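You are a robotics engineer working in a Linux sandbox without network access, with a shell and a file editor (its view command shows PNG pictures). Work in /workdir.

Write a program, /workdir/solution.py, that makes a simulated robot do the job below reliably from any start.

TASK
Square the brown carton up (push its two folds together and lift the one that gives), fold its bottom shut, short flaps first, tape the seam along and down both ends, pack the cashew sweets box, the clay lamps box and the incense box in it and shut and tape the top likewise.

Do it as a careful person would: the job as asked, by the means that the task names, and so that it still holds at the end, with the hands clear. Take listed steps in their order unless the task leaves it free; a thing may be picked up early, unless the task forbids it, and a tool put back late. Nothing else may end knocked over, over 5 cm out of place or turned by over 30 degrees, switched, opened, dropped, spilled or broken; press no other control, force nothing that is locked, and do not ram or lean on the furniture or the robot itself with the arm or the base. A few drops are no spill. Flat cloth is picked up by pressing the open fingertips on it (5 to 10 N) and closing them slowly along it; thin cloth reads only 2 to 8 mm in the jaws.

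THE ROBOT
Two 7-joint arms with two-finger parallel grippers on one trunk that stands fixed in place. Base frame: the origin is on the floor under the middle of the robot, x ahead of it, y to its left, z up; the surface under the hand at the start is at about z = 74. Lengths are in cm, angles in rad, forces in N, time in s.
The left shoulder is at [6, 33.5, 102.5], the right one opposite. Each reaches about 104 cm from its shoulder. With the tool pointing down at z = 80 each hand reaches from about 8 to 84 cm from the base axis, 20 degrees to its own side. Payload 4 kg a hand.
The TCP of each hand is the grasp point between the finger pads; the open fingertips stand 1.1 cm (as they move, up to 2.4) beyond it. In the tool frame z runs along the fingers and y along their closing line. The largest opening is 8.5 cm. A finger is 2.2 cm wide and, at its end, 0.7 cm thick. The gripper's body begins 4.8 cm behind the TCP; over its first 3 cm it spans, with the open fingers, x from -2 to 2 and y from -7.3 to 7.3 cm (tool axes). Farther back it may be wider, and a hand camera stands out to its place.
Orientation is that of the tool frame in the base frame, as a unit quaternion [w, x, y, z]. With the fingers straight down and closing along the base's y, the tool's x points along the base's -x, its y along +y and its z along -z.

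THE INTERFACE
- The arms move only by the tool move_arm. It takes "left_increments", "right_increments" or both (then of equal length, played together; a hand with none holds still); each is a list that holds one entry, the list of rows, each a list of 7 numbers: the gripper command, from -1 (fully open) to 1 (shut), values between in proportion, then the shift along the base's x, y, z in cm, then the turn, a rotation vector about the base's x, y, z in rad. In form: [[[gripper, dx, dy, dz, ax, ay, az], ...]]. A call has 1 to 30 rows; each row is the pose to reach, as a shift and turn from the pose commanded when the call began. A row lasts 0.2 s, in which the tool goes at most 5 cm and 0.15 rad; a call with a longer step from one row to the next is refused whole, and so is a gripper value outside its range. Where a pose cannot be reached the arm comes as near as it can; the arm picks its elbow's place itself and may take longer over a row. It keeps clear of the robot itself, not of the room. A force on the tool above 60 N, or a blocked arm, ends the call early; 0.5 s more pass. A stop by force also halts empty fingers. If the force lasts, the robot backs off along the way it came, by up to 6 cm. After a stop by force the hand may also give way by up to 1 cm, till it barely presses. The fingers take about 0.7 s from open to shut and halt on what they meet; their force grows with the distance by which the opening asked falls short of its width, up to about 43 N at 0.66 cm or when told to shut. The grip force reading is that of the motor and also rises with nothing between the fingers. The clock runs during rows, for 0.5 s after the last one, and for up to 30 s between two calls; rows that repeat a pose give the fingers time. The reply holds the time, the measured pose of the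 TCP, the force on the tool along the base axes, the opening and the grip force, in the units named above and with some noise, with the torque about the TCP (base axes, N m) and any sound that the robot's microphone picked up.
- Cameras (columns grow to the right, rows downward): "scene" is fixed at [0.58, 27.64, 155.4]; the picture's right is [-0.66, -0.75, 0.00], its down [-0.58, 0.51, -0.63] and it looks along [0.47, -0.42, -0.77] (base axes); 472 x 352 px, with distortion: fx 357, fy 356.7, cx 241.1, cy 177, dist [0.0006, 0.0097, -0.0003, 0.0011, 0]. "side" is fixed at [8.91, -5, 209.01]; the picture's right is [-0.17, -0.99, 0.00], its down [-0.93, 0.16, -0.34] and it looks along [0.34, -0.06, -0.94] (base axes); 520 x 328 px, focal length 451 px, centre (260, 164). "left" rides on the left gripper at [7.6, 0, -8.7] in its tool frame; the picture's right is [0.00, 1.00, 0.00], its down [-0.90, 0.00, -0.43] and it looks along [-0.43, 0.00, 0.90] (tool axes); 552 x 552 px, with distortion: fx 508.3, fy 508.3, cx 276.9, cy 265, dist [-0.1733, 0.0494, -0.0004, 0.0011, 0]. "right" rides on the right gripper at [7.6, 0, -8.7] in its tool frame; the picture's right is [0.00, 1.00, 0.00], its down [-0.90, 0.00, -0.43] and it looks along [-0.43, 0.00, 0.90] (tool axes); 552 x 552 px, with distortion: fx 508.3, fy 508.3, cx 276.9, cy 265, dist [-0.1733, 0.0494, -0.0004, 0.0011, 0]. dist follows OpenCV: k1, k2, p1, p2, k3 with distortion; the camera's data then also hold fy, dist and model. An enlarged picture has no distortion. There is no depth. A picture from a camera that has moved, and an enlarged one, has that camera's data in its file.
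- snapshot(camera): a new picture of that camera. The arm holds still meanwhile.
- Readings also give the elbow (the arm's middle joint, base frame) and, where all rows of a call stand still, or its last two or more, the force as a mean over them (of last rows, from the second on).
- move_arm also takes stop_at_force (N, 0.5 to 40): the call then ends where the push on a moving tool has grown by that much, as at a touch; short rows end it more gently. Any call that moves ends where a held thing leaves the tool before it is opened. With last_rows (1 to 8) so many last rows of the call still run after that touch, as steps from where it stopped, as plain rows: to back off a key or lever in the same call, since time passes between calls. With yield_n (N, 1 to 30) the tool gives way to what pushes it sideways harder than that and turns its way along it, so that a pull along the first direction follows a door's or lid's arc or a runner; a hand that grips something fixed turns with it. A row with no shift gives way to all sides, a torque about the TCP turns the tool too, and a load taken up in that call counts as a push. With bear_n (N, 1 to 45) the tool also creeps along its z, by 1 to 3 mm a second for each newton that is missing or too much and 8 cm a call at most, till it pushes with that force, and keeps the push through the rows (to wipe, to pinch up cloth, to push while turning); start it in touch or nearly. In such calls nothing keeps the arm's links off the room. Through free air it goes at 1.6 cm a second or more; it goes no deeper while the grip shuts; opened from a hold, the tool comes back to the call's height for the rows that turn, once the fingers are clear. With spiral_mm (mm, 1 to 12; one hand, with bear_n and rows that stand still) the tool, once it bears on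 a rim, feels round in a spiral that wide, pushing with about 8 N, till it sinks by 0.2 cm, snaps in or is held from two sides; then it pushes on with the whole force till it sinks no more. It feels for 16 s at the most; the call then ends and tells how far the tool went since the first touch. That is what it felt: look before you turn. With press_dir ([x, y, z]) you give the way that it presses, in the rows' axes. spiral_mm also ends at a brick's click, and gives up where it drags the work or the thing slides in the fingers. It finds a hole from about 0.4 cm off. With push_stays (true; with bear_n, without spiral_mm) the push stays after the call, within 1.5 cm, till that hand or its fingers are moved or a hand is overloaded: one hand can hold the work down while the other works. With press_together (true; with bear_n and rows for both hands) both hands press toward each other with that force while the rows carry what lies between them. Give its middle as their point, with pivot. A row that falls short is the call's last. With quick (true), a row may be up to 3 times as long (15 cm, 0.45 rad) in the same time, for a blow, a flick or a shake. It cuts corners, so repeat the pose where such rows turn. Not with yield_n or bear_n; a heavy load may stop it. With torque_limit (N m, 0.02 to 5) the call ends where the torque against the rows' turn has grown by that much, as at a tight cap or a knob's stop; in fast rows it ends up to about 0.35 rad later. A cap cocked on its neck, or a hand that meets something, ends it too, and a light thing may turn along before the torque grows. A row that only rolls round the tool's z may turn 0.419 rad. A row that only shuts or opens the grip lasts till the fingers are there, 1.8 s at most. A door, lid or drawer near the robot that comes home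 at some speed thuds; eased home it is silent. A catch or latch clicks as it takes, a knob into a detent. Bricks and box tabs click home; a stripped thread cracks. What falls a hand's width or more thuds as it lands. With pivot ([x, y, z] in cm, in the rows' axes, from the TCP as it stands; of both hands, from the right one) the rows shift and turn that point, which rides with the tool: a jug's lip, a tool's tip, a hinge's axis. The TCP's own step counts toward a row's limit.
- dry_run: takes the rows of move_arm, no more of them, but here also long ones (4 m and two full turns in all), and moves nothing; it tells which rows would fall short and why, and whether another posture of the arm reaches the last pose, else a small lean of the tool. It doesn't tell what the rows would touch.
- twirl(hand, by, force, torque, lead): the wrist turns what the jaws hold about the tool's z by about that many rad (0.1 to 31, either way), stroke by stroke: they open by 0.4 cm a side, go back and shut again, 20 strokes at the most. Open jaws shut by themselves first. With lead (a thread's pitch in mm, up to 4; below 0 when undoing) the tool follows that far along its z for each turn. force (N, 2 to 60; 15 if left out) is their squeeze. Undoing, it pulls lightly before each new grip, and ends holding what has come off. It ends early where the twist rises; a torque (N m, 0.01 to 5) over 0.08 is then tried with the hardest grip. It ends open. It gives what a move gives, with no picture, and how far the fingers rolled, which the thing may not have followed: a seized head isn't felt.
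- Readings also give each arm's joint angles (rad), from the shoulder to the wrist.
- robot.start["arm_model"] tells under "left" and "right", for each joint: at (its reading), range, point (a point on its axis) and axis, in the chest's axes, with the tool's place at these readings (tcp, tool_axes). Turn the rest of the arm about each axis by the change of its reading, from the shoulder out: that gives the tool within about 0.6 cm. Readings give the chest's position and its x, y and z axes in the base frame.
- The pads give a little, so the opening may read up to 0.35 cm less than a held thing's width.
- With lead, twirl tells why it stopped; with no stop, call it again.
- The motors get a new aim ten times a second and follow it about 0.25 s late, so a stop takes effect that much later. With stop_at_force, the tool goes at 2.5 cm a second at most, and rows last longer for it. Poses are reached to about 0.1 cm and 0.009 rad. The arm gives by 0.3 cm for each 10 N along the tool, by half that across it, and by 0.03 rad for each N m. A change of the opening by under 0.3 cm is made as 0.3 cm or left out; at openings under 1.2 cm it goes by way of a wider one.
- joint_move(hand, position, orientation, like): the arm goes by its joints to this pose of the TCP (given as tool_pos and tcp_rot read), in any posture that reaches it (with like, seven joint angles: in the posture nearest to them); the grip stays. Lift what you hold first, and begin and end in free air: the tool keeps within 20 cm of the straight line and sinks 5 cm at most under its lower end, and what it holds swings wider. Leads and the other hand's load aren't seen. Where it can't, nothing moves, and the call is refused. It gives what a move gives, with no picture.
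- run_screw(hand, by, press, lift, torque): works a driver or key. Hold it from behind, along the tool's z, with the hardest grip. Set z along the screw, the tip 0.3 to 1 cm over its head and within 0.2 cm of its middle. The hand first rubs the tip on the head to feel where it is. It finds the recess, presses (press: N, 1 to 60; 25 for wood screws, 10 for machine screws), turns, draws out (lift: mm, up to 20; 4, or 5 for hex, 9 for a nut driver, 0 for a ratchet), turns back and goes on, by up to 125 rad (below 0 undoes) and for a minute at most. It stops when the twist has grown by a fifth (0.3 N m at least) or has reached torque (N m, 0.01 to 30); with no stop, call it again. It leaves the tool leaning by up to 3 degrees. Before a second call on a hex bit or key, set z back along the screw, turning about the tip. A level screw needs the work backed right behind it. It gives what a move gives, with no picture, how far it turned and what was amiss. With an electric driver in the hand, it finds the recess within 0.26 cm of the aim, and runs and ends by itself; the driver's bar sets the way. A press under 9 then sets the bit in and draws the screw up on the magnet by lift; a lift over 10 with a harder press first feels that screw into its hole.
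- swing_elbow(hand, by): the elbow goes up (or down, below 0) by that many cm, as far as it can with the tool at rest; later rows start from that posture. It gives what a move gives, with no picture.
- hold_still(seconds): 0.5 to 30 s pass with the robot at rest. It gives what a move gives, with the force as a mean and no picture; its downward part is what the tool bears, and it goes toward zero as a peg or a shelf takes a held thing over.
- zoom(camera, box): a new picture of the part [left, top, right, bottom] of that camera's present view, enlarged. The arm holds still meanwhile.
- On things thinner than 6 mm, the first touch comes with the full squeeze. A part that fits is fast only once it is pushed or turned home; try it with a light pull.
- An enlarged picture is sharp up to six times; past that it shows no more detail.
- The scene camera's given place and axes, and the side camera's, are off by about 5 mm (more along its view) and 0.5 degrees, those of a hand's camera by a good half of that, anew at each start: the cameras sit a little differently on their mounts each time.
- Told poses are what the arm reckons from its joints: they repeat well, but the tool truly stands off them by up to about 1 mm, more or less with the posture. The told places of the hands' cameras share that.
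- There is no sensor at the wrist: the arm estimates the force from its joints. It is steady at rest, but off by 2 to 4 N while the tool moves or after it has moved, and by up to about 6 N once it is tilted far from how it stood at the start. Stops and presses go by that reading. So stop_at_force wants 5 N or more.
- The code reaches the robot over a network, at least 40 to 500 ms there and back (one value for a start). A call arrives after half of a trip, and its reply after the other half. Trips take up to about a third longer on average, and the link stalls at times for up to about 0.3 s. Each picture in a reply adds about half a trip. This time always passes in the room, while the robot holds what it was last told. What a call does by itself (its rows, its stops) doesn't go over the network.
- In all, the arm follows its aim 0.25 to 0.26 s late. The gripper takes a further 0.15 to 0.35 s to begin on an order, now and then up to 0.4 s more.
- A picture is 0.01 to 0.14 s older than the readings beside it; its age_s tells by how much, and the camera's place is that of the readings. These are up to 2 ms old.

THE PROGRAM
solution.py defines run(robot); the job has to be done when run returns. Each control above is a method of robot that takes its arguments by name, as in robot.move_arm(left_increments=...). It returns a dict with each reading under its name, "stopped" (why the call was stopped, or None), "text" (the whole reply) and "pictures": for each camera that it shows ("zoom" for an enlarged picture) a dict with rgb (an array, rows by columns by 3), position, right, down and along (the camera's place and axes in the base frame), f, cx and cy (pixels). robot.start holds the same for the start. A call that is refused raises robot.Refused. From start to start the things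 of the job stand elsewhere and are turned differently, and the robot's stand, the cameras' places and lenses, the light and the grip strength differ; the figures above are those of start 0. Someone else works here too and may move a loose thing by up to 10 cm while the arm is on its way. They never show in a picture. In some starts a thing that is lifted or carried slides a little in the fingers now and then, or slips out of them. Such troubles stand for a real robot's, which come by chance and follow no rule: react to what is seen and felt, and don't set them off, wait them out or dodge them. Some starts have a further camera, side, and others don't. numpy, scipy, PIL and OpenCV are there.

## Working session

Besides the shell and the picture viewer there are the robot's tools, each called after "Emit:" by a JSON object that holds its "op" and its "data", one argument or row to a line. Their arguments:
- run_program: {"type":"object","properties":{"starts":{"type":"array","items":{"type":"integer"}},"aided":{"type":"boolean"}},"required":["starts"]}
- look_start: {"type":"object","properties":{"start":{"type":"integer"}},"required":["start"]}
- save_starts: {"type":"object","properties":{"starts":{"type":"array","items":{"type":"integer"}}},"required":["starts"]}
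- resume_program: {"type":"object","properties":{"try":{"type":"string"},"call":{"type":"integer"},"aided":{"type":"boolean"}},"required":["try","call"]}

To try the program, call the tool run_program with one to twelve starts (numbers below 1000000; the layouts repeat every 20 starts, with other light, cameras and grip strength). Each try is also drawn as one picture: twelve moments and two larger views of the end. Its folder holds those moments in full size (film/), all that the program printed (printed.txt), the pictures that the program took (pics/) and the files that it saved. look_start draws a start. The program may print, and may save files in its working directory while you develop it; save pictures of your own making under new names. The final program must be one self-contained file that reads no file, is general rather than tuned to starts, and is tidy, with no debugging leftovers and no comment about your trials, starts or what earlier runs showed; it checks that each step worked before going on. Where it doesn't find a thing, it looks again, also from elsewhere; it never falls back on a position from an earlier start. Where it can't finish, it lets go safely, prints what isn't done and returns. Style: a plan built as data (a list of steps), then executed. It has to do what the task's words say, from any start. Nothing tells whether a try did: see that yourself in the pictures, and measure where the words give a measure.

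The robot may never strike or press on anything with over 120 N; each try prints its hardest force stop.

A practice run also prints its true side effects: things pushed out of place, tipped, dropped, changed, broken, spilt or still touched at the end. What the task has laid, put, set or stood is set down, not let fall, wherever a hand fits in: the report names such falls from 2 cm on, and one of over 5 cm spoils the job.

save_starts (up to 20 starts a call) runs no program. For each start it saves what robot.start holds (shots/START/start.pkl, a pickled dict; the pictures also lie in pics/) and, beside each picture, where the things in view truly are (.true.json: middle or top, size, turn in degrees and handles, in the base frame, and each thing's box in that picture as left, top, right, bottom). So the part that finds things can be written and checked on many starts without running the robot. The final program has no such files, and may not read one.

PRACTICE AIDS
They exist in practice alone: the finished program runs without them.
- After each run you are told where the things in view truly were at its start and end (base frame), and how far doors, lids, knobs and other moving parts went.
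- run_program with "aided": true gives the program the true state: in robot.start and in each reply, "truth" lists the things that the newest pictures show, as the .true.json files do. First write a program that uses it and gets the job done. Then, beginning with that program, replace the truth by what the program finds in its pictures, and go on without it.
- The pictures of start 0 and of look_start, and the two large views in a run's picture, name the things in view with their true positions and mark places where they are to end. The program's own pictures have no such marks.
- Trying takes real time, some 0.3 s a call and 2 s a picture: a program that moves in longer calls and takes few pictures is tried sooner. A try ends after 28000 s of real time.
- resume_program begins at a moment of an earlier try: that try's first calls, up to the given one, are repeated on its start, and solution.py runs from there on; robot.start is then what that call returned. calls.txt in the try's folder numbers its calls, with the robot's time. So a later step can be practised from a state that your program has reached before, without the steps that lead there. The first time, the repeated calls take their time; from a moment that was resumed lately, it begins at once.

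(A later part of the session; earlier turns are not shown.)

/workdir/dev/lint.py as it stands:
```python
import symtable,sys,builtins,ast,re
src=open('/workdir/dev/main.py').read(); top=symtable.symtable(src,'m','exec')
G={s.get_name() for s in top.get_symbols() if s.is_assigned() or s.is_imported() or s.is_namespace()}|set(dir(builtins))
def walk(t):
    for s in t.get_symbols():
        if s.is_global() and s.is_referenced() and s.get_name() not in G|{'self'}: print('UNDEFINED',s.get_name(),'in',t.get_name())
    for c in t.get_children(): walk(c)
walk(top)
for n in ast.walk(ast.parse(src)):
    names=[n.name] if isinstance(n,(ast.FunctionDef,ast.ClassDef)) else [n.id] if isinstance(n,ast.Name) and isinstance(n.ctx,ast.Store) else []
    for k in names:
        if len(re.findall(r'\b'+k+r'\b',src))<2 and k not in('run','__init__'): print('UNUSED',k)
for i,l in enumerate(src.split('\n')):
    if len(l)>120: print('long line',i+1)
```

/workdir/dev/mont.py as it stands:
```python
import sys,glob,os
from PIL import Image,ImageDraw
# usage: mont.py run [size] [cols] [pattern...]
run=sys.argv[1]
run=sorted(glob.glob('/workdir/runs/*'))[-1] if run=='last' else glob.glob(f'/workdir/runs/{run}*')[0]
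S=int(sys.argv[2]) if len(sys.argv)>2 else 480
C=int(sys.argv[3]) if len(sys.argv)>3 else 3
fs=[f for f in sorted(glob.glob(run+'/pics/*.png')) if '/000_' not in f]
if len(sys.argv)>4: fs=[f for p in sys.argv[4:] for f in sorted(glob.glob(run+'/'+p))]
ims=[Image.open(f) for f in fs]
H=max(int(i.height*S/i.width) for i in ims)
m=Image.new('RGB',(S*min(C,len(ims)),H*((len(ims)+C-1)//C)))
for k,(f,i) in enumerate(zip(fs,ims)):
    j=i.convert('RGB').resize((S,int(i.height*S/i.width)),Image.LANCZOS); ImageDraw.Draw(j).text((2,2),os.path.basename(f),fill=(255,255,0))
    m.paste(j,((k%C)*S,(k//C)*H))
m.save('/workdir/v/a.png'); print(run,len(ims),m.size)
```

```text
truly, at the start (base frame, cm): brown carton middle [44.8, -1.4, 74.2], turned -71.0 degrees; cashew sweets box middle [50.5, 36.5, 75.7], turned 152.0 degrees; brown carton inside top [40.6, -2.8, 82.8], turned -71.0 degrees; clay lamps box middle [44.7, 22.1, 75.9], turned 115.0 degrees; incense box middle [64.7, 21.0, 75.2], turned -79.0 degrees; brown carton back wall middle [50.4, -17.5, 75.2], turned to 178.0 degrees (shut 90.0, open 0.0); brown carton back bottom flap middle [41.5, -20.5, 75.2], turned to 0.0 degrees (shut 90.0, open 0.0); brown carton front bottom flap middle [36.0, -4.4, 74.2], turned to 0.0 degrees (shut 90.0, open 0.0); brown carton left wall middle [43.7, 1.9, 74.9], turned to 2.0 degrees (shut 90.0, open 0.0); brown carton left bottom flap middle [35.2, -1.0, 74.9], turned to 0.0 degrees (shut 90.0, open 0.0); brown carton back top flap middle [59.2, -14.4, 75.2], turned to 0.0 degrees (shut 90.0, open 0.0); brown carton front top flap middle [53.7, 1.7, 74.2], turned to 0.0 degrees (shut 90.0, open 0.0); brown carton left top flap middle [52.2, 4.9, 74.9], turned to 0.0 degrees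 (shut 90.0, open 0.0); carton leaflet middle [82.5, -14.6, 87.3], turned -75.0 degrees; red tape gun middle [48.9, -45.6, 76.9], turned 10.0 degrees
truly, at the end (base frame, cm): brown carton middle [53.7, -2.7, 79.2], turned -92.0 degrees; cashew sweets box middle [44.5, -11.3, 76.4], turned 178.0 degrees; brown carton inside top [45.0, -2.4, 74.8], turned -92.0 degrees; clay lamps box middle [45.1, 2.2, 76.6], turned 178.0 degrees; incense box middle [44.9, -4.3, 75.7], turned -2.0 degrees; brown carton left top flap middle [45.3, 5.3, 83.9], turned to 90.0 degrees (shut 90.0, open 0.0); brown carton right top flap middle [44.7, -10.4, 83.9], turned to 90.0 degrees (shut 90.0, open 0.0); brown carton left wall middle [45.4, 9.7, 79.2], turned to 89.5 degrees (shut 90.0, open 0.0); brown carton right wall middle [44.6, -14.7, 79.2], turned to 89.5 degrees (shut 90.0, open 0.0); red tape gun middle [49.1, -45.4, 76.9], turned 10.0 degrees; brown carton back top flap middle [40.6, -2.4, 84.3], turned to 90.2 degrees (shut 90.0, open 0.0); brown carton front top flap middle [49.4, -2.6, 84.3], turned to 90.2 degrees (shut 90.0, open 0.0); brown carton left bottom flap middle [45.3, 5.3, 74.5], turned to 89.7 degrees (shut 90.0, open 0.0); brown carton back wall middle [36.3, -2.3, 79.2], turned to 90.5 degrees (shut 90.0, open 0.0); brown carton back bottom flap middle [40.6, -2.4, 74.2], turned to 90.0 degrees (shut 90.0, open 0.0); brown carton front bottom flap middle [49.4, -2.6, 74.2], turned to 90.0 degrees (shut 90.0, open 0.0)
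truly, parts that move: brown carton back wall turns from 90 (shut) to 0 (open) degrees: 178 at the start, 46 to 178 on the way, 90.5 at the end; brown carton back bottom flap turns from 90 (shut) to 0 (open) degrees: 0 at the start, -1.4 to 90.3 on the way, 90 at the end; brown carton front bottom flap turns from 90 (shut) to 0 (open) degrees: 0 at the start, -3.3 to 90.3 on the way, 90 at the end; brown carton left wall turns from 90 (shut) to 0 (open) degrees: 2 at the start, 2 to 134 on the way, 89.5 at the end; brown carton left bottom flap turns from 90 (shut) to 0 (open) degrees: 0 at the start, 0 to 94.2 on the way, 89.7 at the end; brown carton back top flap turns from 90 (shut) to 0 (open) degrees: 0 at the start, 0 to 90.3 on the way, 90.2 at the end; brown carton front top flap turns from 90 (shut) to 0 (open) degrees: 0 at the start, -0.7 to 90.3 on the way, 90.2 at the end; brown carton left top flap turns from 90 (shut) to 0 (open) degrees: 0 at the start, 0 to 90 on the way, 90 at the end
pack the cashew sweets box: the fingers met something above the cashew sweets box
The carton is packed and taped.

start 73315: the program ran to its end; ended at 687 s after 347 calls; force stops 0; side effects: none; picture: runs/065_start73315/film.png
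truly, at the start (base frame, cm): brown carton middle [52.5, -7.5, 74.2], turned -84.0 degrees; cashew sweets box middle [39.1, 22.1, 75.7], turned 168.0 degrees; brown carton inside top [48.0, -8.0, 82.8], turned -84.0 degrees; clay lamps box middle [53.1, 11.0, 75.9], turned -10.0 degrees; incense box middle [57.8, 28.4, 75.2], turned 148.0 degrees; brown carton left bottom flap middle [43.1, -5.0, 74.9], turned to 0.0 degrees (shut 90.0, open 0.0); brown carton front bottom flap middle [43.1, -8.5, 74.2], turned to 0.0 degrees (shut 90.0, open 0.0); brown carton left wall middle [52.1, -4.0, 74.9], turned to 2.0 degrees (shut 90.0, open 0.0); brown carton back bottom flap middle [45.0, -25.4, 75.2], turned to 0.0 degrees (shut 90.0, open 0.0); brown carton back wall middle [54.3, -24.4, 75.2], turned to 178.0 degrees (shut 90.0, open 0.0); brown carton right bottom flap middle [45.7, -28.8, 74.5], turned to -0.0 degrees (shut 90.0, open 0.0); brown carton left top flap middle [61.0, -3.0, 74.9], turned to 0.0 degrees (shut 90.0, open 0.0); brown carton front top flap middle [61.8, -6.5, 74.2], turned to 0.0 degrees (shut 90.0, open 0.0); brown carton right wall middle [54.7, -27.9, 74.5], turned to 2.0 degrees (shut 90.0, open 0.0); brown carton back top flap middle [63.6, -23.4, 75.2], turned to 0.0 degrees (shut 90.0, open 0.0); brown carton right top flap middle [63.6, -26.9, 74.5], turned to -0.0 degrees (shut 90.0, open 0.0)
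truly, at the end (base frame, cm): brown carton middle [53.6, -8.4, 79.2], turned -93.0 degrees; cashew sweets box middle [44.4, -16.4, 76.4], turned 178.0 degrees; brown carton inside top [45.0, -8.0, 74.8], turned -93.0 degrees; clay lamps box middle [45.2, -3.1, 76.6], turned -2.0 degrees; incense box middle [44.9, -9.7, 75.8], turned 178.0 degrees; brown carton right top flap middle [44.7, -15.6, 83.9], turned to 90.0 degrees (shut 90.0, open 0.0); brown carton left top flap middle [45.2, 0.2, 83.9], turned to 90.0 degrees (shut 90.0, open 0.0); brown carton right wall middle [44.4, -19.9, 79.2], turned to 91.7 degrees (shut 90.0, open 0.0); brown carton left wall middle [45.5, 4.5, 79.2], turned to 91.7 degrees (shut 90.0, open 0.0); red tape gun middle [49.4, -50.4, 76.9], turned 10.0 degrees; brown carton back top flap middle [40.6, -7.2, 84.3], turned to 90.2 degrees (shut 90.0, open 0.0); brown carton front top flap middle [49.3, -8.2, 84.3], turned to 90.2 degrees (shut 90.0, open 0.0); brown carton left bottom flap middle [45.2, 0.2, 74.5], turned to 89.7 degrees (shut 90.0, open 0.0); brown carton back wall middle [36.3, -7.0, 79.2], turned to 88.3 degrees (shut 90.0, open 0.0); brown carton back bottom flap middle [40.6, -7.2, 74.2], turned to 90.0 degrees (shut 90.0, open 0.0); brown carton front bottom flap middle [49.3, -8.2, 74.2], turned to 90.0 degrees (shut 90.0, open 0.0)
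truly, parts that move: brown carton left bottom flap turns from 90 (shut) to 0 (open) degrees: 0 at the start, 0 to 94.5 on the way, 89.7 at the end; brown carton front bottom flap turns from 90 (shut) to 0 (open) degrees: 0 at the start, -3.3 to 90.3 on the way, 90 at the end; brown carton left wall turns from 90 (shut) to 0 (open) degrees: 2 at the start, 2 to 134.1 on the way, 91.7 at the end; brown carton back bottom flap turns from 90 (shut) to 0 (open) degrees: 0 at the start, -1.5 to 90.3 on the way, 90 at the end; brown carton back wall turns from 90 (shut) to 0 (open) degrees: 178 at the start, 45.9 to 178 on the way, 88.3 at the end; brown carton right bottom flap turns from 90 (shut) to 0 (open) degrees: -0 at the start, -0 to 98.3 on the way, 89.7 at the end; brown carton left top flap turns from 90 (shut) to 0 (open) degrees: 0 at the start, 0 to 90 on the way, 90 at the end; brown carton front top flap turns from 90 (shut) to 0 (open) degrees: 0 at the start, -1.2 to 90.3 on the way, 90.2 at the end
clear the work site: the fingers met something above the cashew sweets box
The carton is packed and taped.

start 420516: the program ran to its end; ended at 780 s after 342 calls; force stops 0; side effects: none; picture: runs/065_start420516/film.png
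truly, at the start (base frame, cm): cashew sweets box middle [33.7, 8.7, 75.7], turned 91.0 degrees; brown carton inside top [31.6, -19.7, 82.8], turned -94.0 degrees; clay lamps box middle [48.5, 6.2, 75.9], turned -120.0 degrees; incense box middle [63.1, 13.5, 75.2], turned 100.0 degrees; brown carton back top flap middle [44.2, -37.6, 75.2], turned to 0.0 degrees (shut 90.0, open 0.0); brown carton back wall middle [34.9, -37.0, 75.2], turned to 178.0 degrees (shut 90.0, open 0.0); brown carton front top flap middle [45.4, -20.7, 74.2], turned to 0.0 degrees (shut 90.0, open 0.0); brown carton left top flap middle [45.3, -17.2, 74.9], turned to 0.0 degrees (shut 90.0, open 0.0); brown carton left wall middle [36.3, -16.5, 74.9], turned to 2.0 degrees (shut 90.0, open 0.0); brown carton back bottom flap middle [25.5, -36.3, 75.2], turned to 0.0 degrees (shut 90.0, open 0.0); red tape gun middle [43.9, -60.6, 76.9], turned 10.0 degrees; brown carton front bottom flap middle [26.7, -19.4, 74.2], turned to 0.0 degrees (shut 90.0, open 0.0); brown carton left bottom flap middle [27.4, -15.9, 74.9], turned to 0.0 degrees (shut 90.0, open 0.0); carton leaflet middle [80.8, -14.2, 87.3], turned -91.0 degrees
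truly, at the end (base frame, cm): brown carton middle [51.5, -10.4, 79.2], turned -92.0 degrees; cashew sweets box middle [42.3, -19.0, 76.4], turned 178.0 degrees; brown carton inside top [42.8, -10.1, 74.8], turned -92.0 degrees; clay lamps box middle [43.0, -5.4, 76.6], turned 177.0 degrees; incense box middle [42.7, -11.9, 75.7], turned 178.0 degrees; brown carton right top flap middle [42.5, -18.0, 83.9], turned to 89.9 degrees (shut 90.0, open 0.0); brown carton left top flap middle [43.1, -2.3, 83.9], turned to 89.9 degrees (shut 90.0, open 0.0); brown carton right wall middle [42.3, -22.3, 79.2], turned to 89.8 degrees (shut 90.0, open 0.0); brown carton left wall middle [43.3, 2.1, 79.2], turned to 89.8 degrees (shut 90.0, open 0.0); brown carton back top flap middle [38.5, -10.0, 84.3], turned to 90.2 degrees (shut 90.0, open 0.0); brown carton front top flap middle [47.2, -10.3, 84.3], turned to 90.2 degrees (shut 90.0, open 0.0); brown carton left bottom flap middle [43.1, -2.3, 74.5], turned to 89.7 degrees (shut 90.0, open 0.0); red tape gun middle [43.8, -60.3, 76.9], turned 11.0 degrees; brown carton back wall middle [34.1, -9.8, 79.2], turned to 90.2 degrees (shut 90.0, open 0.0); brown carton back bottom flap middle [38.5, -10.0, 74.2], turned to 90.0 degrees (shut 90.0, open 0.0); brown carton front bottom flap middle [47.2, -10.3, 74.2], turned to 90.0 degrees (shut 90.0, open 0.0)
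truly, parts that move: brown carton back top flap turns from 90 (shut) to 0 (open) degrees: 0 at the start, 0 to 90.3 on the way, 90.2 at the end; brown carton back wall turns from 90 (shut) to 0 (open) degrees: 178 at the start, 45.4 to 178 on the way, 90.2 at the end; brown carton front top flap turns from 90 (shut) to 0 (open) degrees: 0 at the start, -1.3 to 90.3 on the way, 90.2 at the end; brown carton left top flap turns from 90 (shut) to 0 (open) degrees: 0 at the start, 0 to 90 on the way, 89.9 at the end; brown carton left wall turns from 90 (shut) to 0 (open) degrees: 2 at the start, 2 to 134.6 on the way, 89.8 at the end; brown carton back bottom flap turns from 90 (shut) to 0 (open) degrees: 0 at the start, -1.4 to 90.3 on the way, 90 at the end; brown carton front bottom flap turns from 90 (shut) to 0 (open) degrees: 0 at the start, 0 to 90.3 on the way, 90 at the end; brown carton left bottom flap turns from 90 (shut) to 0 (open) degrees: 0 at the start, 0 to 90 on the way, 89.7 at the end
The carton is packed and taped.

start 888809: the program ran to its end; ended at 794 s after 358 calls; force stops 0; side effects: none; picture: runs/065_start888809/film.png
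truly, at the start (base frame, cm): cashew sweets box middle [36.0, 3.8, 75.7], turned -113.0 degrees; brown carton inside top [45.5, -20.5, 82.8], turned -89.0 degrees; clay lamps box middle [48.5, 19.9, 75.9], turned 72.0 degrees; incense box middle [60.7, 13.7, 75.2], turned 125.0 degrees; brown carton back wall middle [50.2, -37.4, 75.2], turned to 178.0 degrees (shut 90.0, open 0.0); brown carton back top flap middle [59.5, -37.3, 75.2], turned to 0.0 degrees (shut 90.0, open 0.0); brown carton back bottom flap middle [40.8, -37.5, 75.2], turned to 0.0 degrees (shut 90.0, open 0.0); brown carton right bottom flap middle [41.2, -41.1, 74.5], turned to -0.0 degrees (shut 90.0, open 0.0); red tape gun middle [48.9, -60.6, 76.9], turned 10.0 degrees; brown carton front top flap middle [59.3, -20.3, 74.2], turned to 0.0 degrees (shut 90.0, open 0.0); brown carton front bottom flap middle [40.6, -20.6, 74.2], turned to 0.0 degrees (shut 90.0, open 0.0); brown carton left wall middle [49.9, -16.9, 74.9], turned to 2.0 degrees (shut 90.0, open 0.0); brown carton left top flap middle [58.9, -16.8, 74.9], turned to 0.0 degrees (shut 90.0, open 0.0); brown carton left bottom flap middle [40.9, -17.0, 74.9], turned to 0.0 degrees (shut 90.0, open 0.0)
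truly, at the end (base frame, cm): brown carton middle [53.7, -10.5, 79.2], turned -93.0 degrees; cashew sweets box middle [44.5, -18.9, 76.4], turned 178.0 degrees; brown carton inside top [45.0, -10.1, 74.8], turned -93.0 degrees; clay lamps box middle [45.2, -5.4, 76.6], turned 177.0 degrees; incense box middle [44.8, -12.0, 75.7], turned 178.0 degrees; brown carton right top flap middle [44.6, -18.0, 83.9], turned to 89.9 degrees (shut 90.0, open 0.0); brown carton left top flap middle [45.4, -2.3, 83.9], turned to 89.9 degrees (shut 90.0, open 0.0); brown carton right wall middle [44.4, -22.3, 79.2], turned to 89.7 degrees (shut 90.0, open 0.0); brown carton left wall middle [45.6, 2.1, 79.2], turned to 89.7 degrees (shut 90.0, open 0.0); brown carton back top flap middle [40.7, -9.9, 84.3], turned to 90.2 degrees (shut 90.0, open 0.0); brown carton front top flap middle [49.4, -10.3, 84.3], turned to 90.2 degrees (shut 90.0, open 0.0); brown carton left bottom flap middle [45.4, -2.3, 74.5], turned to 89.7 degrees (shut 90.0, open 0.0); brown carton back wall middle [36.3, -9.7, 79.2], turned to 90.3 degrees (shut 90.0, open 0.0); red tape gun middle [48.8, -60.2, 76.9], turned 10.0 degrees; brown carton back bottom flap middle [40.7, -9.9, 74.2], turned to 90.0 degrees (shut 90.0, open 0.0); brown carton front bottom flap middle [49.4, -10.3, 74.2], turned to 90.0 degrees (shut 90.0, open 0.0)
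truly, parts that move: brown carton back wall turns from 90 (shut) to 0 (open) degrees: 178 at the start, 45.8 to 178 on the way, 90.3 at the end; brown carton back top flap turns from 90 (shut) to 0 (open) degrees: 0 at the start, -0.1 to 90.3 on the way, 90.2 at the end; brown carton back bottom flap turns from 90 (shut) to 0 (open) degrees: 0 at the start, -1.4 to 90.3 on the way, 90 at the end; brown carton right bottom flap turns from 90 (shut) to 0 (open) degrees: -0 at the start, -0 to 99.3 on the way, 89.7 at the end; brown carton front top flap turns from 90 (shut) to 0 (open) degrees: 0 at the start, -1.2 to 90.3 on the way, 90.2 at the end; brown carton front bottom flap turns from 90 (shut) to 0 (open) degrees: 0 at the start, -3.1 to 90.3 on the way, 90 at the end; brown carton left wall turns from 90 (shut) to 0 (open) degrees: 2 at the start, 2 to 134.2 on the way, 89.7 at the end; brown carton left top flap turns from 90 (shut) to 0 (open) degrees: 0 at the start, 0 to 90 on the way, 89.9 at the end
The carton is packed and taped.
```

```bash
cd /workdir; cat runs/065_start101/printed.txt | cut -c1-200; ls runs/065_start101/pics | grep png | sed 's/.png//' | tr '\n' ' '; echo; cat dev/src/g_tape.py
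```

```text
Not done: tape the bottom seam; put the tape gun back after the bottom; turn the taped bottom straight; check the ends of the bottom tape; lay it on its side; stand it upright; pack the cashew sweets 
000_left 000_right 000_scene 000_side 003_left 005_left 006_right 009_left 010_right 013_left 017_left 026_left 029_left 039_left 043_left 052_left 054_left 055_right 064_left 065_right 091_left 092_right 104_left 105_right 131_left 132_right 140_left 141_right 143_right 150_right 156_right 157_left 163_right 189_left 190_right 191_left 192_right 193_left 202_right 228_left 229_right 230_left 231_right 232_left 240_right 271_left 272_right 
# ---------------------------------------------------------------- the tape

GUN_HOLD = Aim(GUN_GRIP, rot(Y, -45) @ DOWN, SHUT)    # the right hand in the gun's frame
HANDLE_WIDTH, HANDLE_HEIGHT = 2.2, 3.2
BEHIND_PLATE = GUN_GRIP - 1.2 * X   # where the fingers clear the side plate, whichever way up the gun is
RIGHTING = {0: (0, 0), 90: (-55, -3), 180: (78, -8), 270: (62, 0)}    # by roll: roll on so far, let go at this pitch
GRIP_LEANS = (-10, 0, 12, -25, 25, -40, 40)    # of the wrist toward the nose of a fallen gun
HAND_POINTS = np.array([(0, 2.5, -4), (0, -2.5, -4), (0, 0, -12), (0, 0, -20), CAMERA_AT])
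TAPE_DOWN = 4.7                     # how far down each end the roller goes
WALL_PRESS, TOP_PRESS = 1.3, 0.6    # how far the roller is aimed into the card
TAPE_CONTRAST = 0.22
UP_TILT, DOWN_TILT = 10, 52         # of the handle, going up the first end and down the second


def gun_look(place):
    return above(Place(*place.world(vec(3, -1, 0))[:2], np.clip(place.turn, -30, 20)), 38)


def rolling(job, roller, tilt, place=None):
    """The aim that has the gun's roller at a point of the carton's frame, its handle tilted ahead."""
    hold, axes = job.holds["right"], rot(X, tilt) @ np.column_stack([-Z, Y, X])
    return (place or job.carton).holding(Aim(roller + axes @ (hold.at - GUN_ROLLER), axes @ hold.axes, SHUT))


def gun_ready(job):
    site = job.tape_site
    return rolling(job, 5.5 * Z, 15, Place(site.x + 3, site.y - 31, -90))


def gun_beside(job):
    return rolling(job, vec(14, 2, job.posture.top + 4), 30)


def gun_tipped(place, hold):
    """The aim, between lying and ready, that has the gun nose down just above a place."""
    return replace(place, pitch=30).holding(hold).shifted(4 * Z)


def see_held_gun(job):
    """Measure by its hub how the gun sits in the fingers; tells whether it is there."""
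    pose, hold, views = job.arms.pose("right"), job.holds["right"], [job.view("right")]
    for spread in ((0.2, 0.3, 0.2, 6), (1.5, 0.3, 1.0, 12)):
        slide, match = best_fit(views, "tape gun", lambda slide: [pose.carried(GUN_HUB, hold.slid(*slide))],
                                [(0, 0, 0, pitch) for pitch in (0, -12, 12)], spread)
        if match > 0.7:
            job.holds["right"] = hold.slid(*slide * (1, 0, 1, 1))
            return True
    return False


def look_at_gun(job):
    for _ in range(4):
        expected = job.gun
        if not job.find_gun(job.views_from(right=gun_look(expected))):
            job.see_gun()
        if job.gun.distance(expected) < 2:
            return job.gun
    raise Trouble("the tape gun is not where it was seen")


def gun_is_handy(job):
    grip = job.gun.holding(GUN_HOLD)
    return not job.gun.roll and -30 < job.gun.turn < 22 and job.gun.y < job.tape_site.y - 26 \
        and grip.at[0] > 32 and np.linalg.norm(to_wrist("right", grip)) > 24.3


def close_on_handle(job, grip, up):
    arms = job.arms
    arms.move(STEADY, right=[grip.shifted(5.5 * up)])
    if arms.touch(8.0, right=-5.5 * up) and arms.aims["right"].at[2] > grip.at[2] + 0.5:
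        raise Trouble("the fingers met something above the tape gun's handle")
    arms.grip("right", SHUT)
    if abs(arms.pose("right").opening - (HANDLE_HEIGHT if job.gun.roll % 180 else HANDLE_WIDTH)) > 0.5:
        arms.grip("right", grip.opening)
        raise Trouble("the tape gun's handle is not between the fingers")
    arms.holding["right"] = "tape gun"


def righting_moves(job):
    """Holds on a fallen or strayed gun, each with a way to a free spot; first those that also turn and tip it."""
    gun, spot = job.gun, replace(job.gun, x=job.tape_site.x + 4, y=job.tape_site.y - 42)
    roll, pitch = RIGHTING[gun.roll]
    turn = wrapped((-15 if roll > 0 else 5) - gun.turn)
    moves = [(turn, roll, pitch)] if abs(turn) < 100 else []
    moves += [(share * turn, 0, gun.pitch) for share in (0.5, 0.25, 0)]
    for (turn, roll, pitch), lean, half in product(moves, GRIP_LEANS, (0, 180)):
        axes = rot(Z, gun.turn) @ rot(Y, min(gun.pitch, 35) + lean) @ rot(Z, half) @ DOWN
        grip = Aim(gun.world(BEHIND_PLATE), axes, SHUT).raised(3)
        turning = [replace(spot, turn=gun.turn + share * turn, roll=gun.roll + share * roll / 3) for share in (0.5, 1)]
        yield (Aim(gun.local(grip.at), gun.axes.T @ axes, SHUT),
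               [gun, replace(gun, y=spot.y), *turning, replace(turning[1], roll=gun.roll + roll, pitch=pitch)])


def hindrance(job, hold, places):
    """By how much a move overtaxes the arm, or has the hand too near the table, the gun or the carton."""
    way = [place.holding(hold) for place in places]
    points = np.array([aim.at + HAND_POINTS @ aim.axes.T for aim in way])
    from_carton = (abs(job.carton.local(points[0])) - (FLANK, END, job.posture.top + 4)).max(1).min()
    from_gun = np.linalg.norm(hold.at + hold.axes @ CAMERA_AT - GUN_BODY, axis=1).min()
    return max(0, 3.5 - from_gun, TABLE + 3.5 - points[..., 2].min(), (5 - from_carton) / 10,
               *(overreach("right", aim) for aim in way))


def set_gun_right(job):
    """Bring a fallen or strayed gun one move nearer to lying handy."""
    arms = job.arms
    hold, places = min(righting_moves(job), key=lambda move: hindrance(job, *move))
    grip = job.gun.holding(hold).opened(5.5)
    heading = wrapped(np.degrees(np.arctan2(grip.axes[1, 0], grip.axes[0, 0])) + 33) - 33
    beside = grip.shifted(4 * unit((grip.at - job.carton.origin) * (1, 1, 0)) - 8 * grip.axes[:, 2])
    arms.move(right=[replace(beside.raised(27), axes=rot(Z, share * heading) @ DOWN) for share in (0.5, 1)] + [beside])
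    close_on_handle(job, grip, -grip.axes[:, 2])
    job.holds["right"] = hold
    arms.move(STEADY, right=[place.holding(hold).shifted(2.5 * Z) for place in places])
    set_down(job, "right", 3.1, 4.6)
    job.gun, away = places[-2], arms.aims["right"].shifted(-6 * arms.aims["right"].axes[:, 2])
    arms.move(STEADY, right=[away, away.shifted(10 * Z)])


def lay_gun_handy(job):
    for _ in range(7):
        look_at_gun(job)
        if gun_is_handy(job):
            return
        set_gun_right(job)
    raise Trouble("the tape gun does not come to lie hub up")


def grasp_gun(job):
    arms = job.arms
    lay_gun_handy(job)
    grip, job.holds["right"] = job.gun.holding(GUN_HOLD).opened(5.5), GUN_HOLD
    job.gun_home = job.gun_home or job.gun
    arms.raise_elbow("right")
    arms.move(right=[grip.shifted(12 * Z)])
    close_on_handle(job, grip, Z)
    if not holds_gun(job):
        set_down(job, "right", 0.1, grip.opening)
        raise Trouble("the tape gun does not sit well in the fingers")
    arms.shift(SLOW, right=2 * Z)
    arms.move(STEADY, right=[gun_tipped(job.gun, job.holds["right"])])


def sits_well(job):
    hold = job.holds["right"]
    return abs(lean_of(hold) - lean_of(GUN_HOLD)) < 9 and np.linalg.norm(hold.at - GUN_HOLD.at) < 1.5


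def take_gun(job):
    """Get the gun ready; one that has been in hand already may have shifted the carton."""
    arms = job.arms
    if arms.holding["right"] and not (holds_gun(job) and is_ready_to_tape(job)):
        return_gun(job)
    if job.gun_home and not arms.holding["right"] and not is_ready_to_tape(job):
        lay_gun_handy(job)
        job.see_carton()
        swivel(job, to_tape=True)
    if not arms.holding["right"]:
        grasp_gun(job)
    arms.travel(right=gun_ready(job))


def holds_gun(job):
    return bool(job.arms.holding["right"]) and see_held_gun(job) and sits_well(job)


def gun_is_ready(job):
    return job.arms.is_at("right", gun_ready(job)) and holds_gun(job)


def return_gun(job):
    """Lay the gun where it was found; one that has slid in the fingers may hang low, and is lowered from higher up."""
    arms = job.arms
    if not arms.holding["right"]:
        grasp_gun(job)
    hold, spare = (job.holds["right"], 0) if holds_gun(job) else (GUN_HOLD, 12)
    home = job.gun_home.holding(hold)
    arms.travel(right=gun_tipped(job.gun_home, hold).shifted(spare * Z))
    arms.raise_elbow("right")
    arms.move(STEADY, right=[home.shifted((3 + spare) * Z)])
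    set_down(job, "right", 3.6 + spare, 5.5)
    job.gun = job.gun_home
    arms.move(right=[home.opened(5.5).shifted(12 * Z), gun_look(job.gun)])


def gun_is_back(job):
    if job.arms.holding["right"]:
        return False
    if not job.find_gun(job.views_from(right=gun_look(job.gun_home))):
        job.see_gun()
    if job.gun.distance(job.gun_home) < 3 and abs(wrapped(job.gun.turn - job.gun_home.turn)) < 15:
        job.gun_home = None
    return job.gun_home is None


def tape_seam(job):
    """With the left hand holding the flaps shut, roll tape up one end, along the seam and down the other."""
    arms = job.arms
    job.see_carton()
    harder = 1.25 ** job.tape_passes[job.posture]
    wall_press, top_press = harder * WALL_PRESS, harder * TOP_PRESS
    job.tape_passes[job.posture] += 1
    carton, top = job.carton, job.posture.top
    wall, over, low = END + CARD / 2 + ROLLER_RADIUS, top + ROLLER_RADIUS, top - TAPE_DOWN

    def roll(speed, tilt, *points):
        """Take the roller through points (y, z); gives where it then is."""
        tilts = np.broadcast_to(tilt, len(points))
        arms.move(speed, right=[rolling(job, vec(0, *point), tilt) for point, tilt in zip(points, tilts)])
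        return carton.local(arms.pose("right").carried(GUN_ROLLER, job.holds["right"]))[1:]

    def astride(height, turn):
        return carton.aim(vec(0, -5, top + height), rot(Z, turn) @ rot(Y, -30) @ DOWN, OPEN)

    near_flap = carton.aim(vec(-6.3, 0, top + 0.3), rot(Z, -28) @ rot(Y, -46) @ DOWN, 6.5)
    arms.move(left=[astride(12, 65), astride(6.5, 65)])
    press_down(job, astride(0.1, 40), 26)

    arms.move(right=[gun_beside(job), rolling(job, vec(0, wall + 2.5, top + 3), 25),
                     rolling(job, vec(0, wall + 2.5, low), UP_TILT)])
    if not holds_gun(job):
        raise Trouble("the tape gun has turned in the fingers")
    first, _ = roll(SLOW, UP_TILT, (wall - 0.8, low))
    _, level = roll(CREEP, UP_TILT, (first - wall_press, low), (first - wall_press, over - top_press - 0.2),
                    (first - 3, over - top_press)) - (0, top_press)
    roll(CREEP, UP_TILT, (first - 3, level), (3.5, level))

    arms.shift(SLOW, left=2.5 * Z)
    arms.move(left=[carton.aim(vec(-5, -9, top + 4), rot(Y, -12) @ DOWN, 6.5),
                    near_flap.shifted(carton.axes @ vec(-2, -5, 4)), near_flap.shifted(2 * Z)])
    press_down(job, near_flap, 26)

    second = first - 2 * wall
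    along = sweep(3.5, second + 1.2, 0.35)
    roll(2 * CREEP, np.interp(-along, [-3.5, 10], [UP_TILT, DOWN_TILT]), *[(y, level) for y in along])
    second, _ = roll(CREEP, DOWN_TILT, (second - 0.6, level), (second - 0.6, top - 1.4), (second + 1.0, top - 1.4))
    roll(CREEP, DOWN_TILT, (second + wall_press, top - 1.1), (second + wall_press, low))
    snaps = arms.sounds.count("snap")
    for tilt in sweep(DOWN_TILT - 4, 24, 4):
        if arms.sounds.count("snap") == snaps:
            roll(SLOW, tilt, (second + 0.5, low + 0.4))
    roll(STEADY, 40, (second - 4, low + 1), (second - 4, top))
    arms.shift(SLOW, left=2.5 * Z)
    arms.move(left=[near_flap.shifted(12 * Z)], right=[gun_ready(job)])


def withdraw_gun(job):
    arms = job.arms
    try:
        if arms.holding["right"]:
            arms.move(STEADY, right=[arms.aims["right"].raised(job.posture.top + 24), gun_beside(job), gun_ready(job)])
    finally:
        back_off(job)


def tape_contrast(job, view, ys, zs):
    """How much the card's colour in the seam's plane differs from that to both sides, at each y and z."""
    def colour(xs):
        points = job.carton.world(block(xs, ys, zs)).reshape(len(xs), -1, 3)
        return np.log(np.median(sample(view.rgb, view.pixels(points)), axis=0) + 0.02)

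    across = np.linspace(-1.2, 1.2, 13)
    return abs(colour(across) - (colour(across - 4.6) + colour(across + 4.6)) / 2).sum(1)


def seam_is_taped(job):
    job.flaps = TENTED
    contrast = tape_contrast(job, job.see_carton()[0], np.arange(-11, 12, 2), [job.posture.top])
    if min(job.folds[2:]) > 65 and contrast.min() > TAPE_CONTRAST:
        job.flaps = CLOSED
    return job.flaps == CLOSED


def see_tape_ends(job):
    carton, top = job.carton, job.posture.top
    views = job.views_from(**{hand: looking(carton.world(vec(3, side * (END + 21), top + 22)),
                                            carton.world(vec(0, side * END, top))) for hand, side in SIDES.items()})
    job.tape_ends = [tape_contrast(job, view, [side * (END + CARD / 2)], top - vec(1.0, 2.6, 4.2))
                     for view, side in zip(views, SIDES.values())]


def ends_are_taped(job):
    return np.min(job.tape_ends) > TAPE_CONTRAST
```

View /workdir/runs/065_start101/film.png

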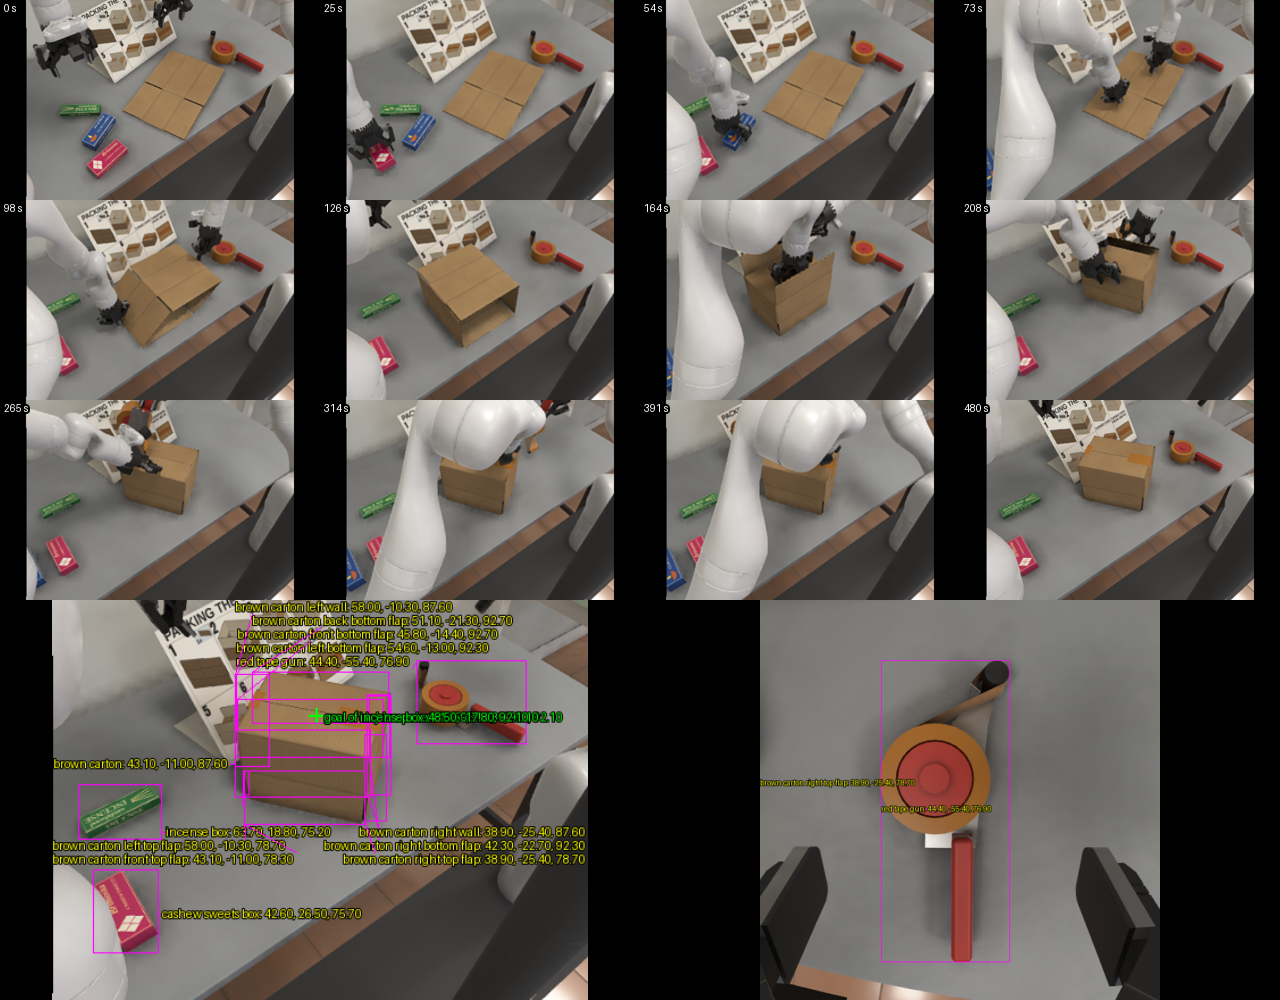

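```bash
cd /workdir; cp solution.py dev/final_v1.py; python3 dev/mont.py 065_start101 330 4 'pics/150_right.png' 'pics/156_right.png' 'pics/157_left.png' 'pics/163_right.png' 'pics/189_left.png' 'pics/190_right.png' 'pics/202_right.png' 'pics/240_right.png' '../063_start41/pics/1[4-6]*_right.png'; cat dev/wrap.py; cat dev/go.sh
```

```text
/workdir/runs/065_start101 13 (1320, 1320)


# ================================================================ development wrapper
import pickle, glob, traceback, sys
np.set_printoptions(precision=2, suppress=True, linewidth=250)
_log = None
def LOG(*a):
    global _log
    _log = _log or open('log.txt', 'w')
    print(*a, file=_log, flush=True)

def _ab(n): return ''.join(w[0] for w in n.replace('brown carton ', '').split())
def _v(a): return '(' + ','.join(f'{x:.1f}' for x in a) + ')'
def _i(a): return '(' + ','.join(f'{x:.0f}' for x in a) + ')'

class Proxy:
    def __init__(s, robot, n):
        s.robot, s.n, s.start, s.Refused, s.truth, s.seen = robot, n, robot.start, robot.Refused, {}, []
        s.job = None; s.rel = {}; s.note(robot.start); s.clock = 0; s.film = False
    def note(s, r):
        s.seen = [t['name'] for t in r.get('truth', [])]
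        for t in r.get('truth', []):
            n = t['name']; old = s.truth.get(n); s.truth[n] = t
            if s.job and (n in BOXES or 'gun' in n) and 'left_tool_pos' in r:
                h = [h for h in SIDES if s.job.arms.holding[h] and s.job.arms.holding[h] in n]
                if h:
                    R = Rotation.from_quat(np.roll(r[h[0] + '_tcp_rot'], -1)).as_matrix()
                    rel = (np.array(t['centre']) - r[h[0] + '_tool_pos']) @ R
                    if n not in s.rel or np.linalg.norm(rel - s.rel[n]) > 0.35: LOG('   HELD', _ab(n), _v(rel), t.get('tilt')); s.rel[n] = rel
                else:
                    if n not in s.rel and old and np.linalg.norm(np.subtract(t['centre'], old['centre'])) > 0.5: LOG('   MOVED', _ab(n), _v(old['centre']), _v(t['centre']), t['yaw'], t.get('tilt'))
                    s.rel.pop(n, None)
    def state(s):
        T = s.truth
        out = ' '.join(f"{_ab(n)}={T[n]['now']:g}" for n in sorted(s.seen) if 'now' in T[n] and abs(T[n]['now']) > 1 and 'back wall' not in n and 'right wall' not in n)
        if 'brown carton' in s.seen:
            c = T['brown carton']; out += f" C{_v(c['centre'])}{c['yaw']:g},{c['tilt']:g}"
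        return out
    def __getattr__(s, name):
        def call(**kw):
            f = sys._getframe(1); who = []
            while f:
                if f.f_code.co_name not in ('_play', 'move', 'move_both', 'shift', 'grip', 'call', 'touch', '<listcomp>', '<lambda>'):
                    who.append(f'{f.f_code.co_name}:{f.f_lineno}')
                f = f.f_back
            who = who[0].replace('_rows_with_elbow_up', 'elbow')
            try:
                r = getattr(s.robot, name)(**kw)
            except s.Refused as e:
                LOG('   REFUSED', name, who, e); raise
            s.n += 1; s.note(r)
            if 'left_tool_pos' in r:
                s.clock = r['clock']
                hs = [h for h in SIDES if h + '_increments' in kw or kw.get('hand') == h or np.linalg.norm(r[h + '_contact_force']) > 6]
                line = ' '.join(f"{h[0].upper()}{_v(r[h+'_tool_pos'])}F{_i(r[h+'_contact_force'])}w{r[h+'_width']:.1f}" for h in hs)
                warn = f" e{_i(r[kw['hand']+'_elbow'])}" if name == 'swing_elbow' else ''
                for h in SIDES:
                    q = r[h + '_joint angles']
                    if abs(q[5]) > 1.97 or abs(q[6]) > 2.9 or q[3] < 0.35 or q[3] > 2.45 or abs(r[h+'_elbow'][1]) > 52: warn += f" ?{h[0]}q{_v(q)}e{_i(r[h+'_elbow'])}"
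                std = ('stops so far', 'hardest press', 'clock', 'left_', 'right_', 'chest', 'left joints allow', 'right joints allow')
                ex = [l.replace('the force on the tool changed by as much as was asked', 'TOUCH').split('; the commanded')[0] for l in r['text'].split('\n') if l and not l.startswith(std) and not (name == 'swing_elbow' and 'out of reach' in l)]
                LOG(f"{s.n} {r['clock']:.0f}s {who} {line} | {s.state()}{warn}", *(['!', *ex] if ex else []))
                if s.film and name == 'move_arm': s.shot()
            elif who.split(':')[0] != 'shot':
                LOG(f"{s.n} pic {kw.get('camera')}")
            return r
        return call
    def shot(s):
        s.snapshot(camera='scene')

def _watch(name, report):
    plain = getattr(Job, name)
    def watched(job, *a, **k):
        r = plain(job, *a, **k)
        try: LOG('   seen', name, report(job, job.robot.truth, r, *a))
        except KeyError: pass
        return r
    setattr(Job, name, watched)

def _p(p): return f'({p.x:.1f},{p.y:.1f},{p.turn:.1f})'
def _err(p, t, per=360): return '' if t is None else f" err({p.x-t['centre'][0]:.2f},{p.y-t['centre'][1]:.2f},{wrapped(p.turn-t['yaw'],per):.1f})"
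def _flat(T):
    c = T.get('brown carton')
    return c and {'centre': Place(*c['centre'][:2], c['yaw']).world([8.5, 0, 0]), 'yaw': c['yaw'] + 90}
_watch('see_flat_carton', lambda j, T, r: _p(j.carton) + _err(j.carton, _flat(T)))
_shg, _shb = see_held_gun, see_held_box
def see_held_gun(j):
    r = _shg(j); LOG('   seen held gun', r, _v(j.holds['right'].at), f"{lean_of(j.holds['right']):.1f}"); return r
def see_held_box(j, p, l):
    h = j.holds['left']; _shb(j, p, l)
    LOG('   seen held box', len(p), j.holds['left'] is not h, _v(j.holds['left'].at - h.at), f"{lean_of(j.holds['left']):.1f}")
_watch('find_carton', lambda j, T, r, *a: f'{r} {_p(j.carton)} skew {j.skew:.1f} folds {_i(j.folds)}')
_watch('find_box', lambda j, T, r, n, *a: f'{n} {r} ' + (_p(j.boxes[n].place) + str(j.boxes[n].size) + _err(j.boxes[n].place, T.get(n), 180) if r else ''))
_watch('find_gun', lambda j, T, r, *a: f'{r} ' + (_p(j.gun) + f'{j.gun.roll},{j.gun.pitch}' + _err(j.gun, T.get('red tape gun')) if r else ''))
_best_fit = best_fit
_fits = []
def best_fit(views, name, shape, guesses, spread):
    values, match = _best_fit(views, name, shape, guesses, spread)
    LOG('      fit', name, None if values is None else _v(values), f'{match:.2f}')
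    if values is not None and (name in ('carton', 'tape gun') or len(values) == 4) or match < 0.55:
        ims = []
        for v in views:
            im = (v.rgb * 120).clip(0, 255).astype(np.uint8).copy()
            im[cv2.morphologyEx(v.masks[name], cv2.MORPH_GRADIENT, np.ones((2, 2))) > 0] = (255, 0, 255)
            if values is not None:
                parts = shape(values)
                for p in v.outline(parts)[0] @ v.pixels(np.vstack(parts)): cv2.circle(im, tuple(p.round().astype(int)), 1, (0, 255, 0), -1)
            ims.append(im)
        cv2.imwrite(f'fit_{_fits[0].n:03d}_{_ab(name)}{100*match:.0f}.jpg', np.hstack(ims)[..., ::-1])
    return values, match

_ffg = fit_fallen_gun
def fit_fallen_gun(*a):
    r = _ffg(*a); LOG('      fit fallen', a[1:], r[0], f'{r[1]:.2f}'); return r
_tc = tape_contrast
def tape_contrast(*a):
    r = _tc(*a); LOG('   seen tape', r); return r
_moves = []
_plain_play = Arms._play
def _play(self, rows, **o):
    q0 = {h: self.joints(h) for h in rows[0]}
    n = _plain_play(self, rows, **o)
    for h in rows[0]:
        d = self.pose(h).at - self.aims[h].at
        if not o and np.linalg.norm(d) > 0.45 + np.linalg.norm(self.force(h)) / 12: LOG('   OFF', h, _v(d))
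    if not o:
        _moves.extend((h, q0[h], [(r[h].at, r[h].axes) for r in rows], self.joints(h)) for h in q0)
        pickle.dump(_moves, open('moves.pkl', 'wb'))
    return n
Arms._play = _play

def run(robot):
    first, state, n = 0, None, 0
    if RESUME:
        first, state, n = pickle.load(open(glob.glob(f'/workdir/runs/{RESUME[0]}*/state_{RESUME[1]:03d}.pkl')[0], 'rb'))
    robot = Proxy(robot, n); _fits.append(robot)
    if 'arm_model' not in robot.start:
        first0 = pickle.load(open('/workdir/shots/0/start.pkl', 'rb'))
        robot.start = {**robot.hold_still(seconds=0.5), 'arm_model': first0['arm_model']}
    job = robot.job = Job(robot)
    kinds = {c.__name__: c for c in (Aim, Place, Posture, Box, GunPlace)}
    def pack_(o):
        if type(o) in kinds.values(): return ('@', type(o).__name__, {k: pack_(v) for k, v in o.__dict__.items()})
        return {k: pack_(v) for k, v in o.items()} if isinstance(o, dict) else o
    def unpack_(o):
        if isinstance(o, tuple) and len(o) == 3 and isinstance(o[0], str) and o[0] == '@': return kinds[o[1]](**unpack_(o[2]))
        return {k: unpack_(v) for k, v in o.items()} if isinstance(o, dict) else o
    if state:
        job.__dict__.update(unpack_(state[0])); job.arms.__dict__.update(unpack_(state[1]))
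        if 'packed' not in state[0]:
            for k, name in zip((14, 16, 17), BOXES):
                if first > k: job.packed[name] = job.boxes.pop(name)
    if HOOK: HOOK(job)
    number, setbacks = first - 1, Counter()
    while True:
        number += 1
        if number > min(LAST, len(PLAN) - 1): break
        step = PLAN[number]
        LOG(f'== {number} {step.name}')
        robot.film = number in FILM
        try:
            ok = carry_out(job, step)
        except Exception:
            print(traceback.format_exc()[-900:]); ok = False
        if not ok and step.back and setbacks[number] < MOST_SETBACKS and not TRIES:
            print(f'SETBACK at step {number}'); setbacks[number] += 1; number -= step.back + 1; continue
        if not ok:
            robot.shot()
            print(f'FAILED step {number} {step.name} at call {robot.n}, {robot.clock} s'); return
        pickle.dump((number + 1, (pack_({k: v for k, v in job.__dict__.items() if k not in ('robot', 'arms', 'tape_passes')}),
                                  pack_({k: v for k, v in job.arms.__dict__.items() if k not in ('robot', 'reading', 'chains')})), robot.n),
                    open(f'state_{robot.n:03d}.pkl', 'wb'))
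        if 13 < number < 18: LOG('   packed', *[_ab(n) + _v(job.carton.local(b.place.origin)[:2]) + _err(b.place, robot.truth.get(n), 180) for n, b in job.packed.items()])
        LOG(f'   done {number} at call {robot.n}')
    print(f'done to step {min(LAST, len(PLAN) - 1)}, call {robot.n}, {robot.clock} s')

RESUME, LAST, FILM, HOOK, TRIES = None, 99, (), None, None
#!/bin/bash
# usage: go.sh "python settings" [extra files]
cd /workdir; cat dev/src/[a-h]_*.py > dev/main.py
S="$1"; shift
{ cat dev/main.py dev/wrap.py "$@"; echo "$S"; echo "if TRIES: PLAN = [replace(s, tries=TRIES) for s in PLAN]"; } > solution.py; python3 -m py_compile solution.py
python3 dev/lint.py
```

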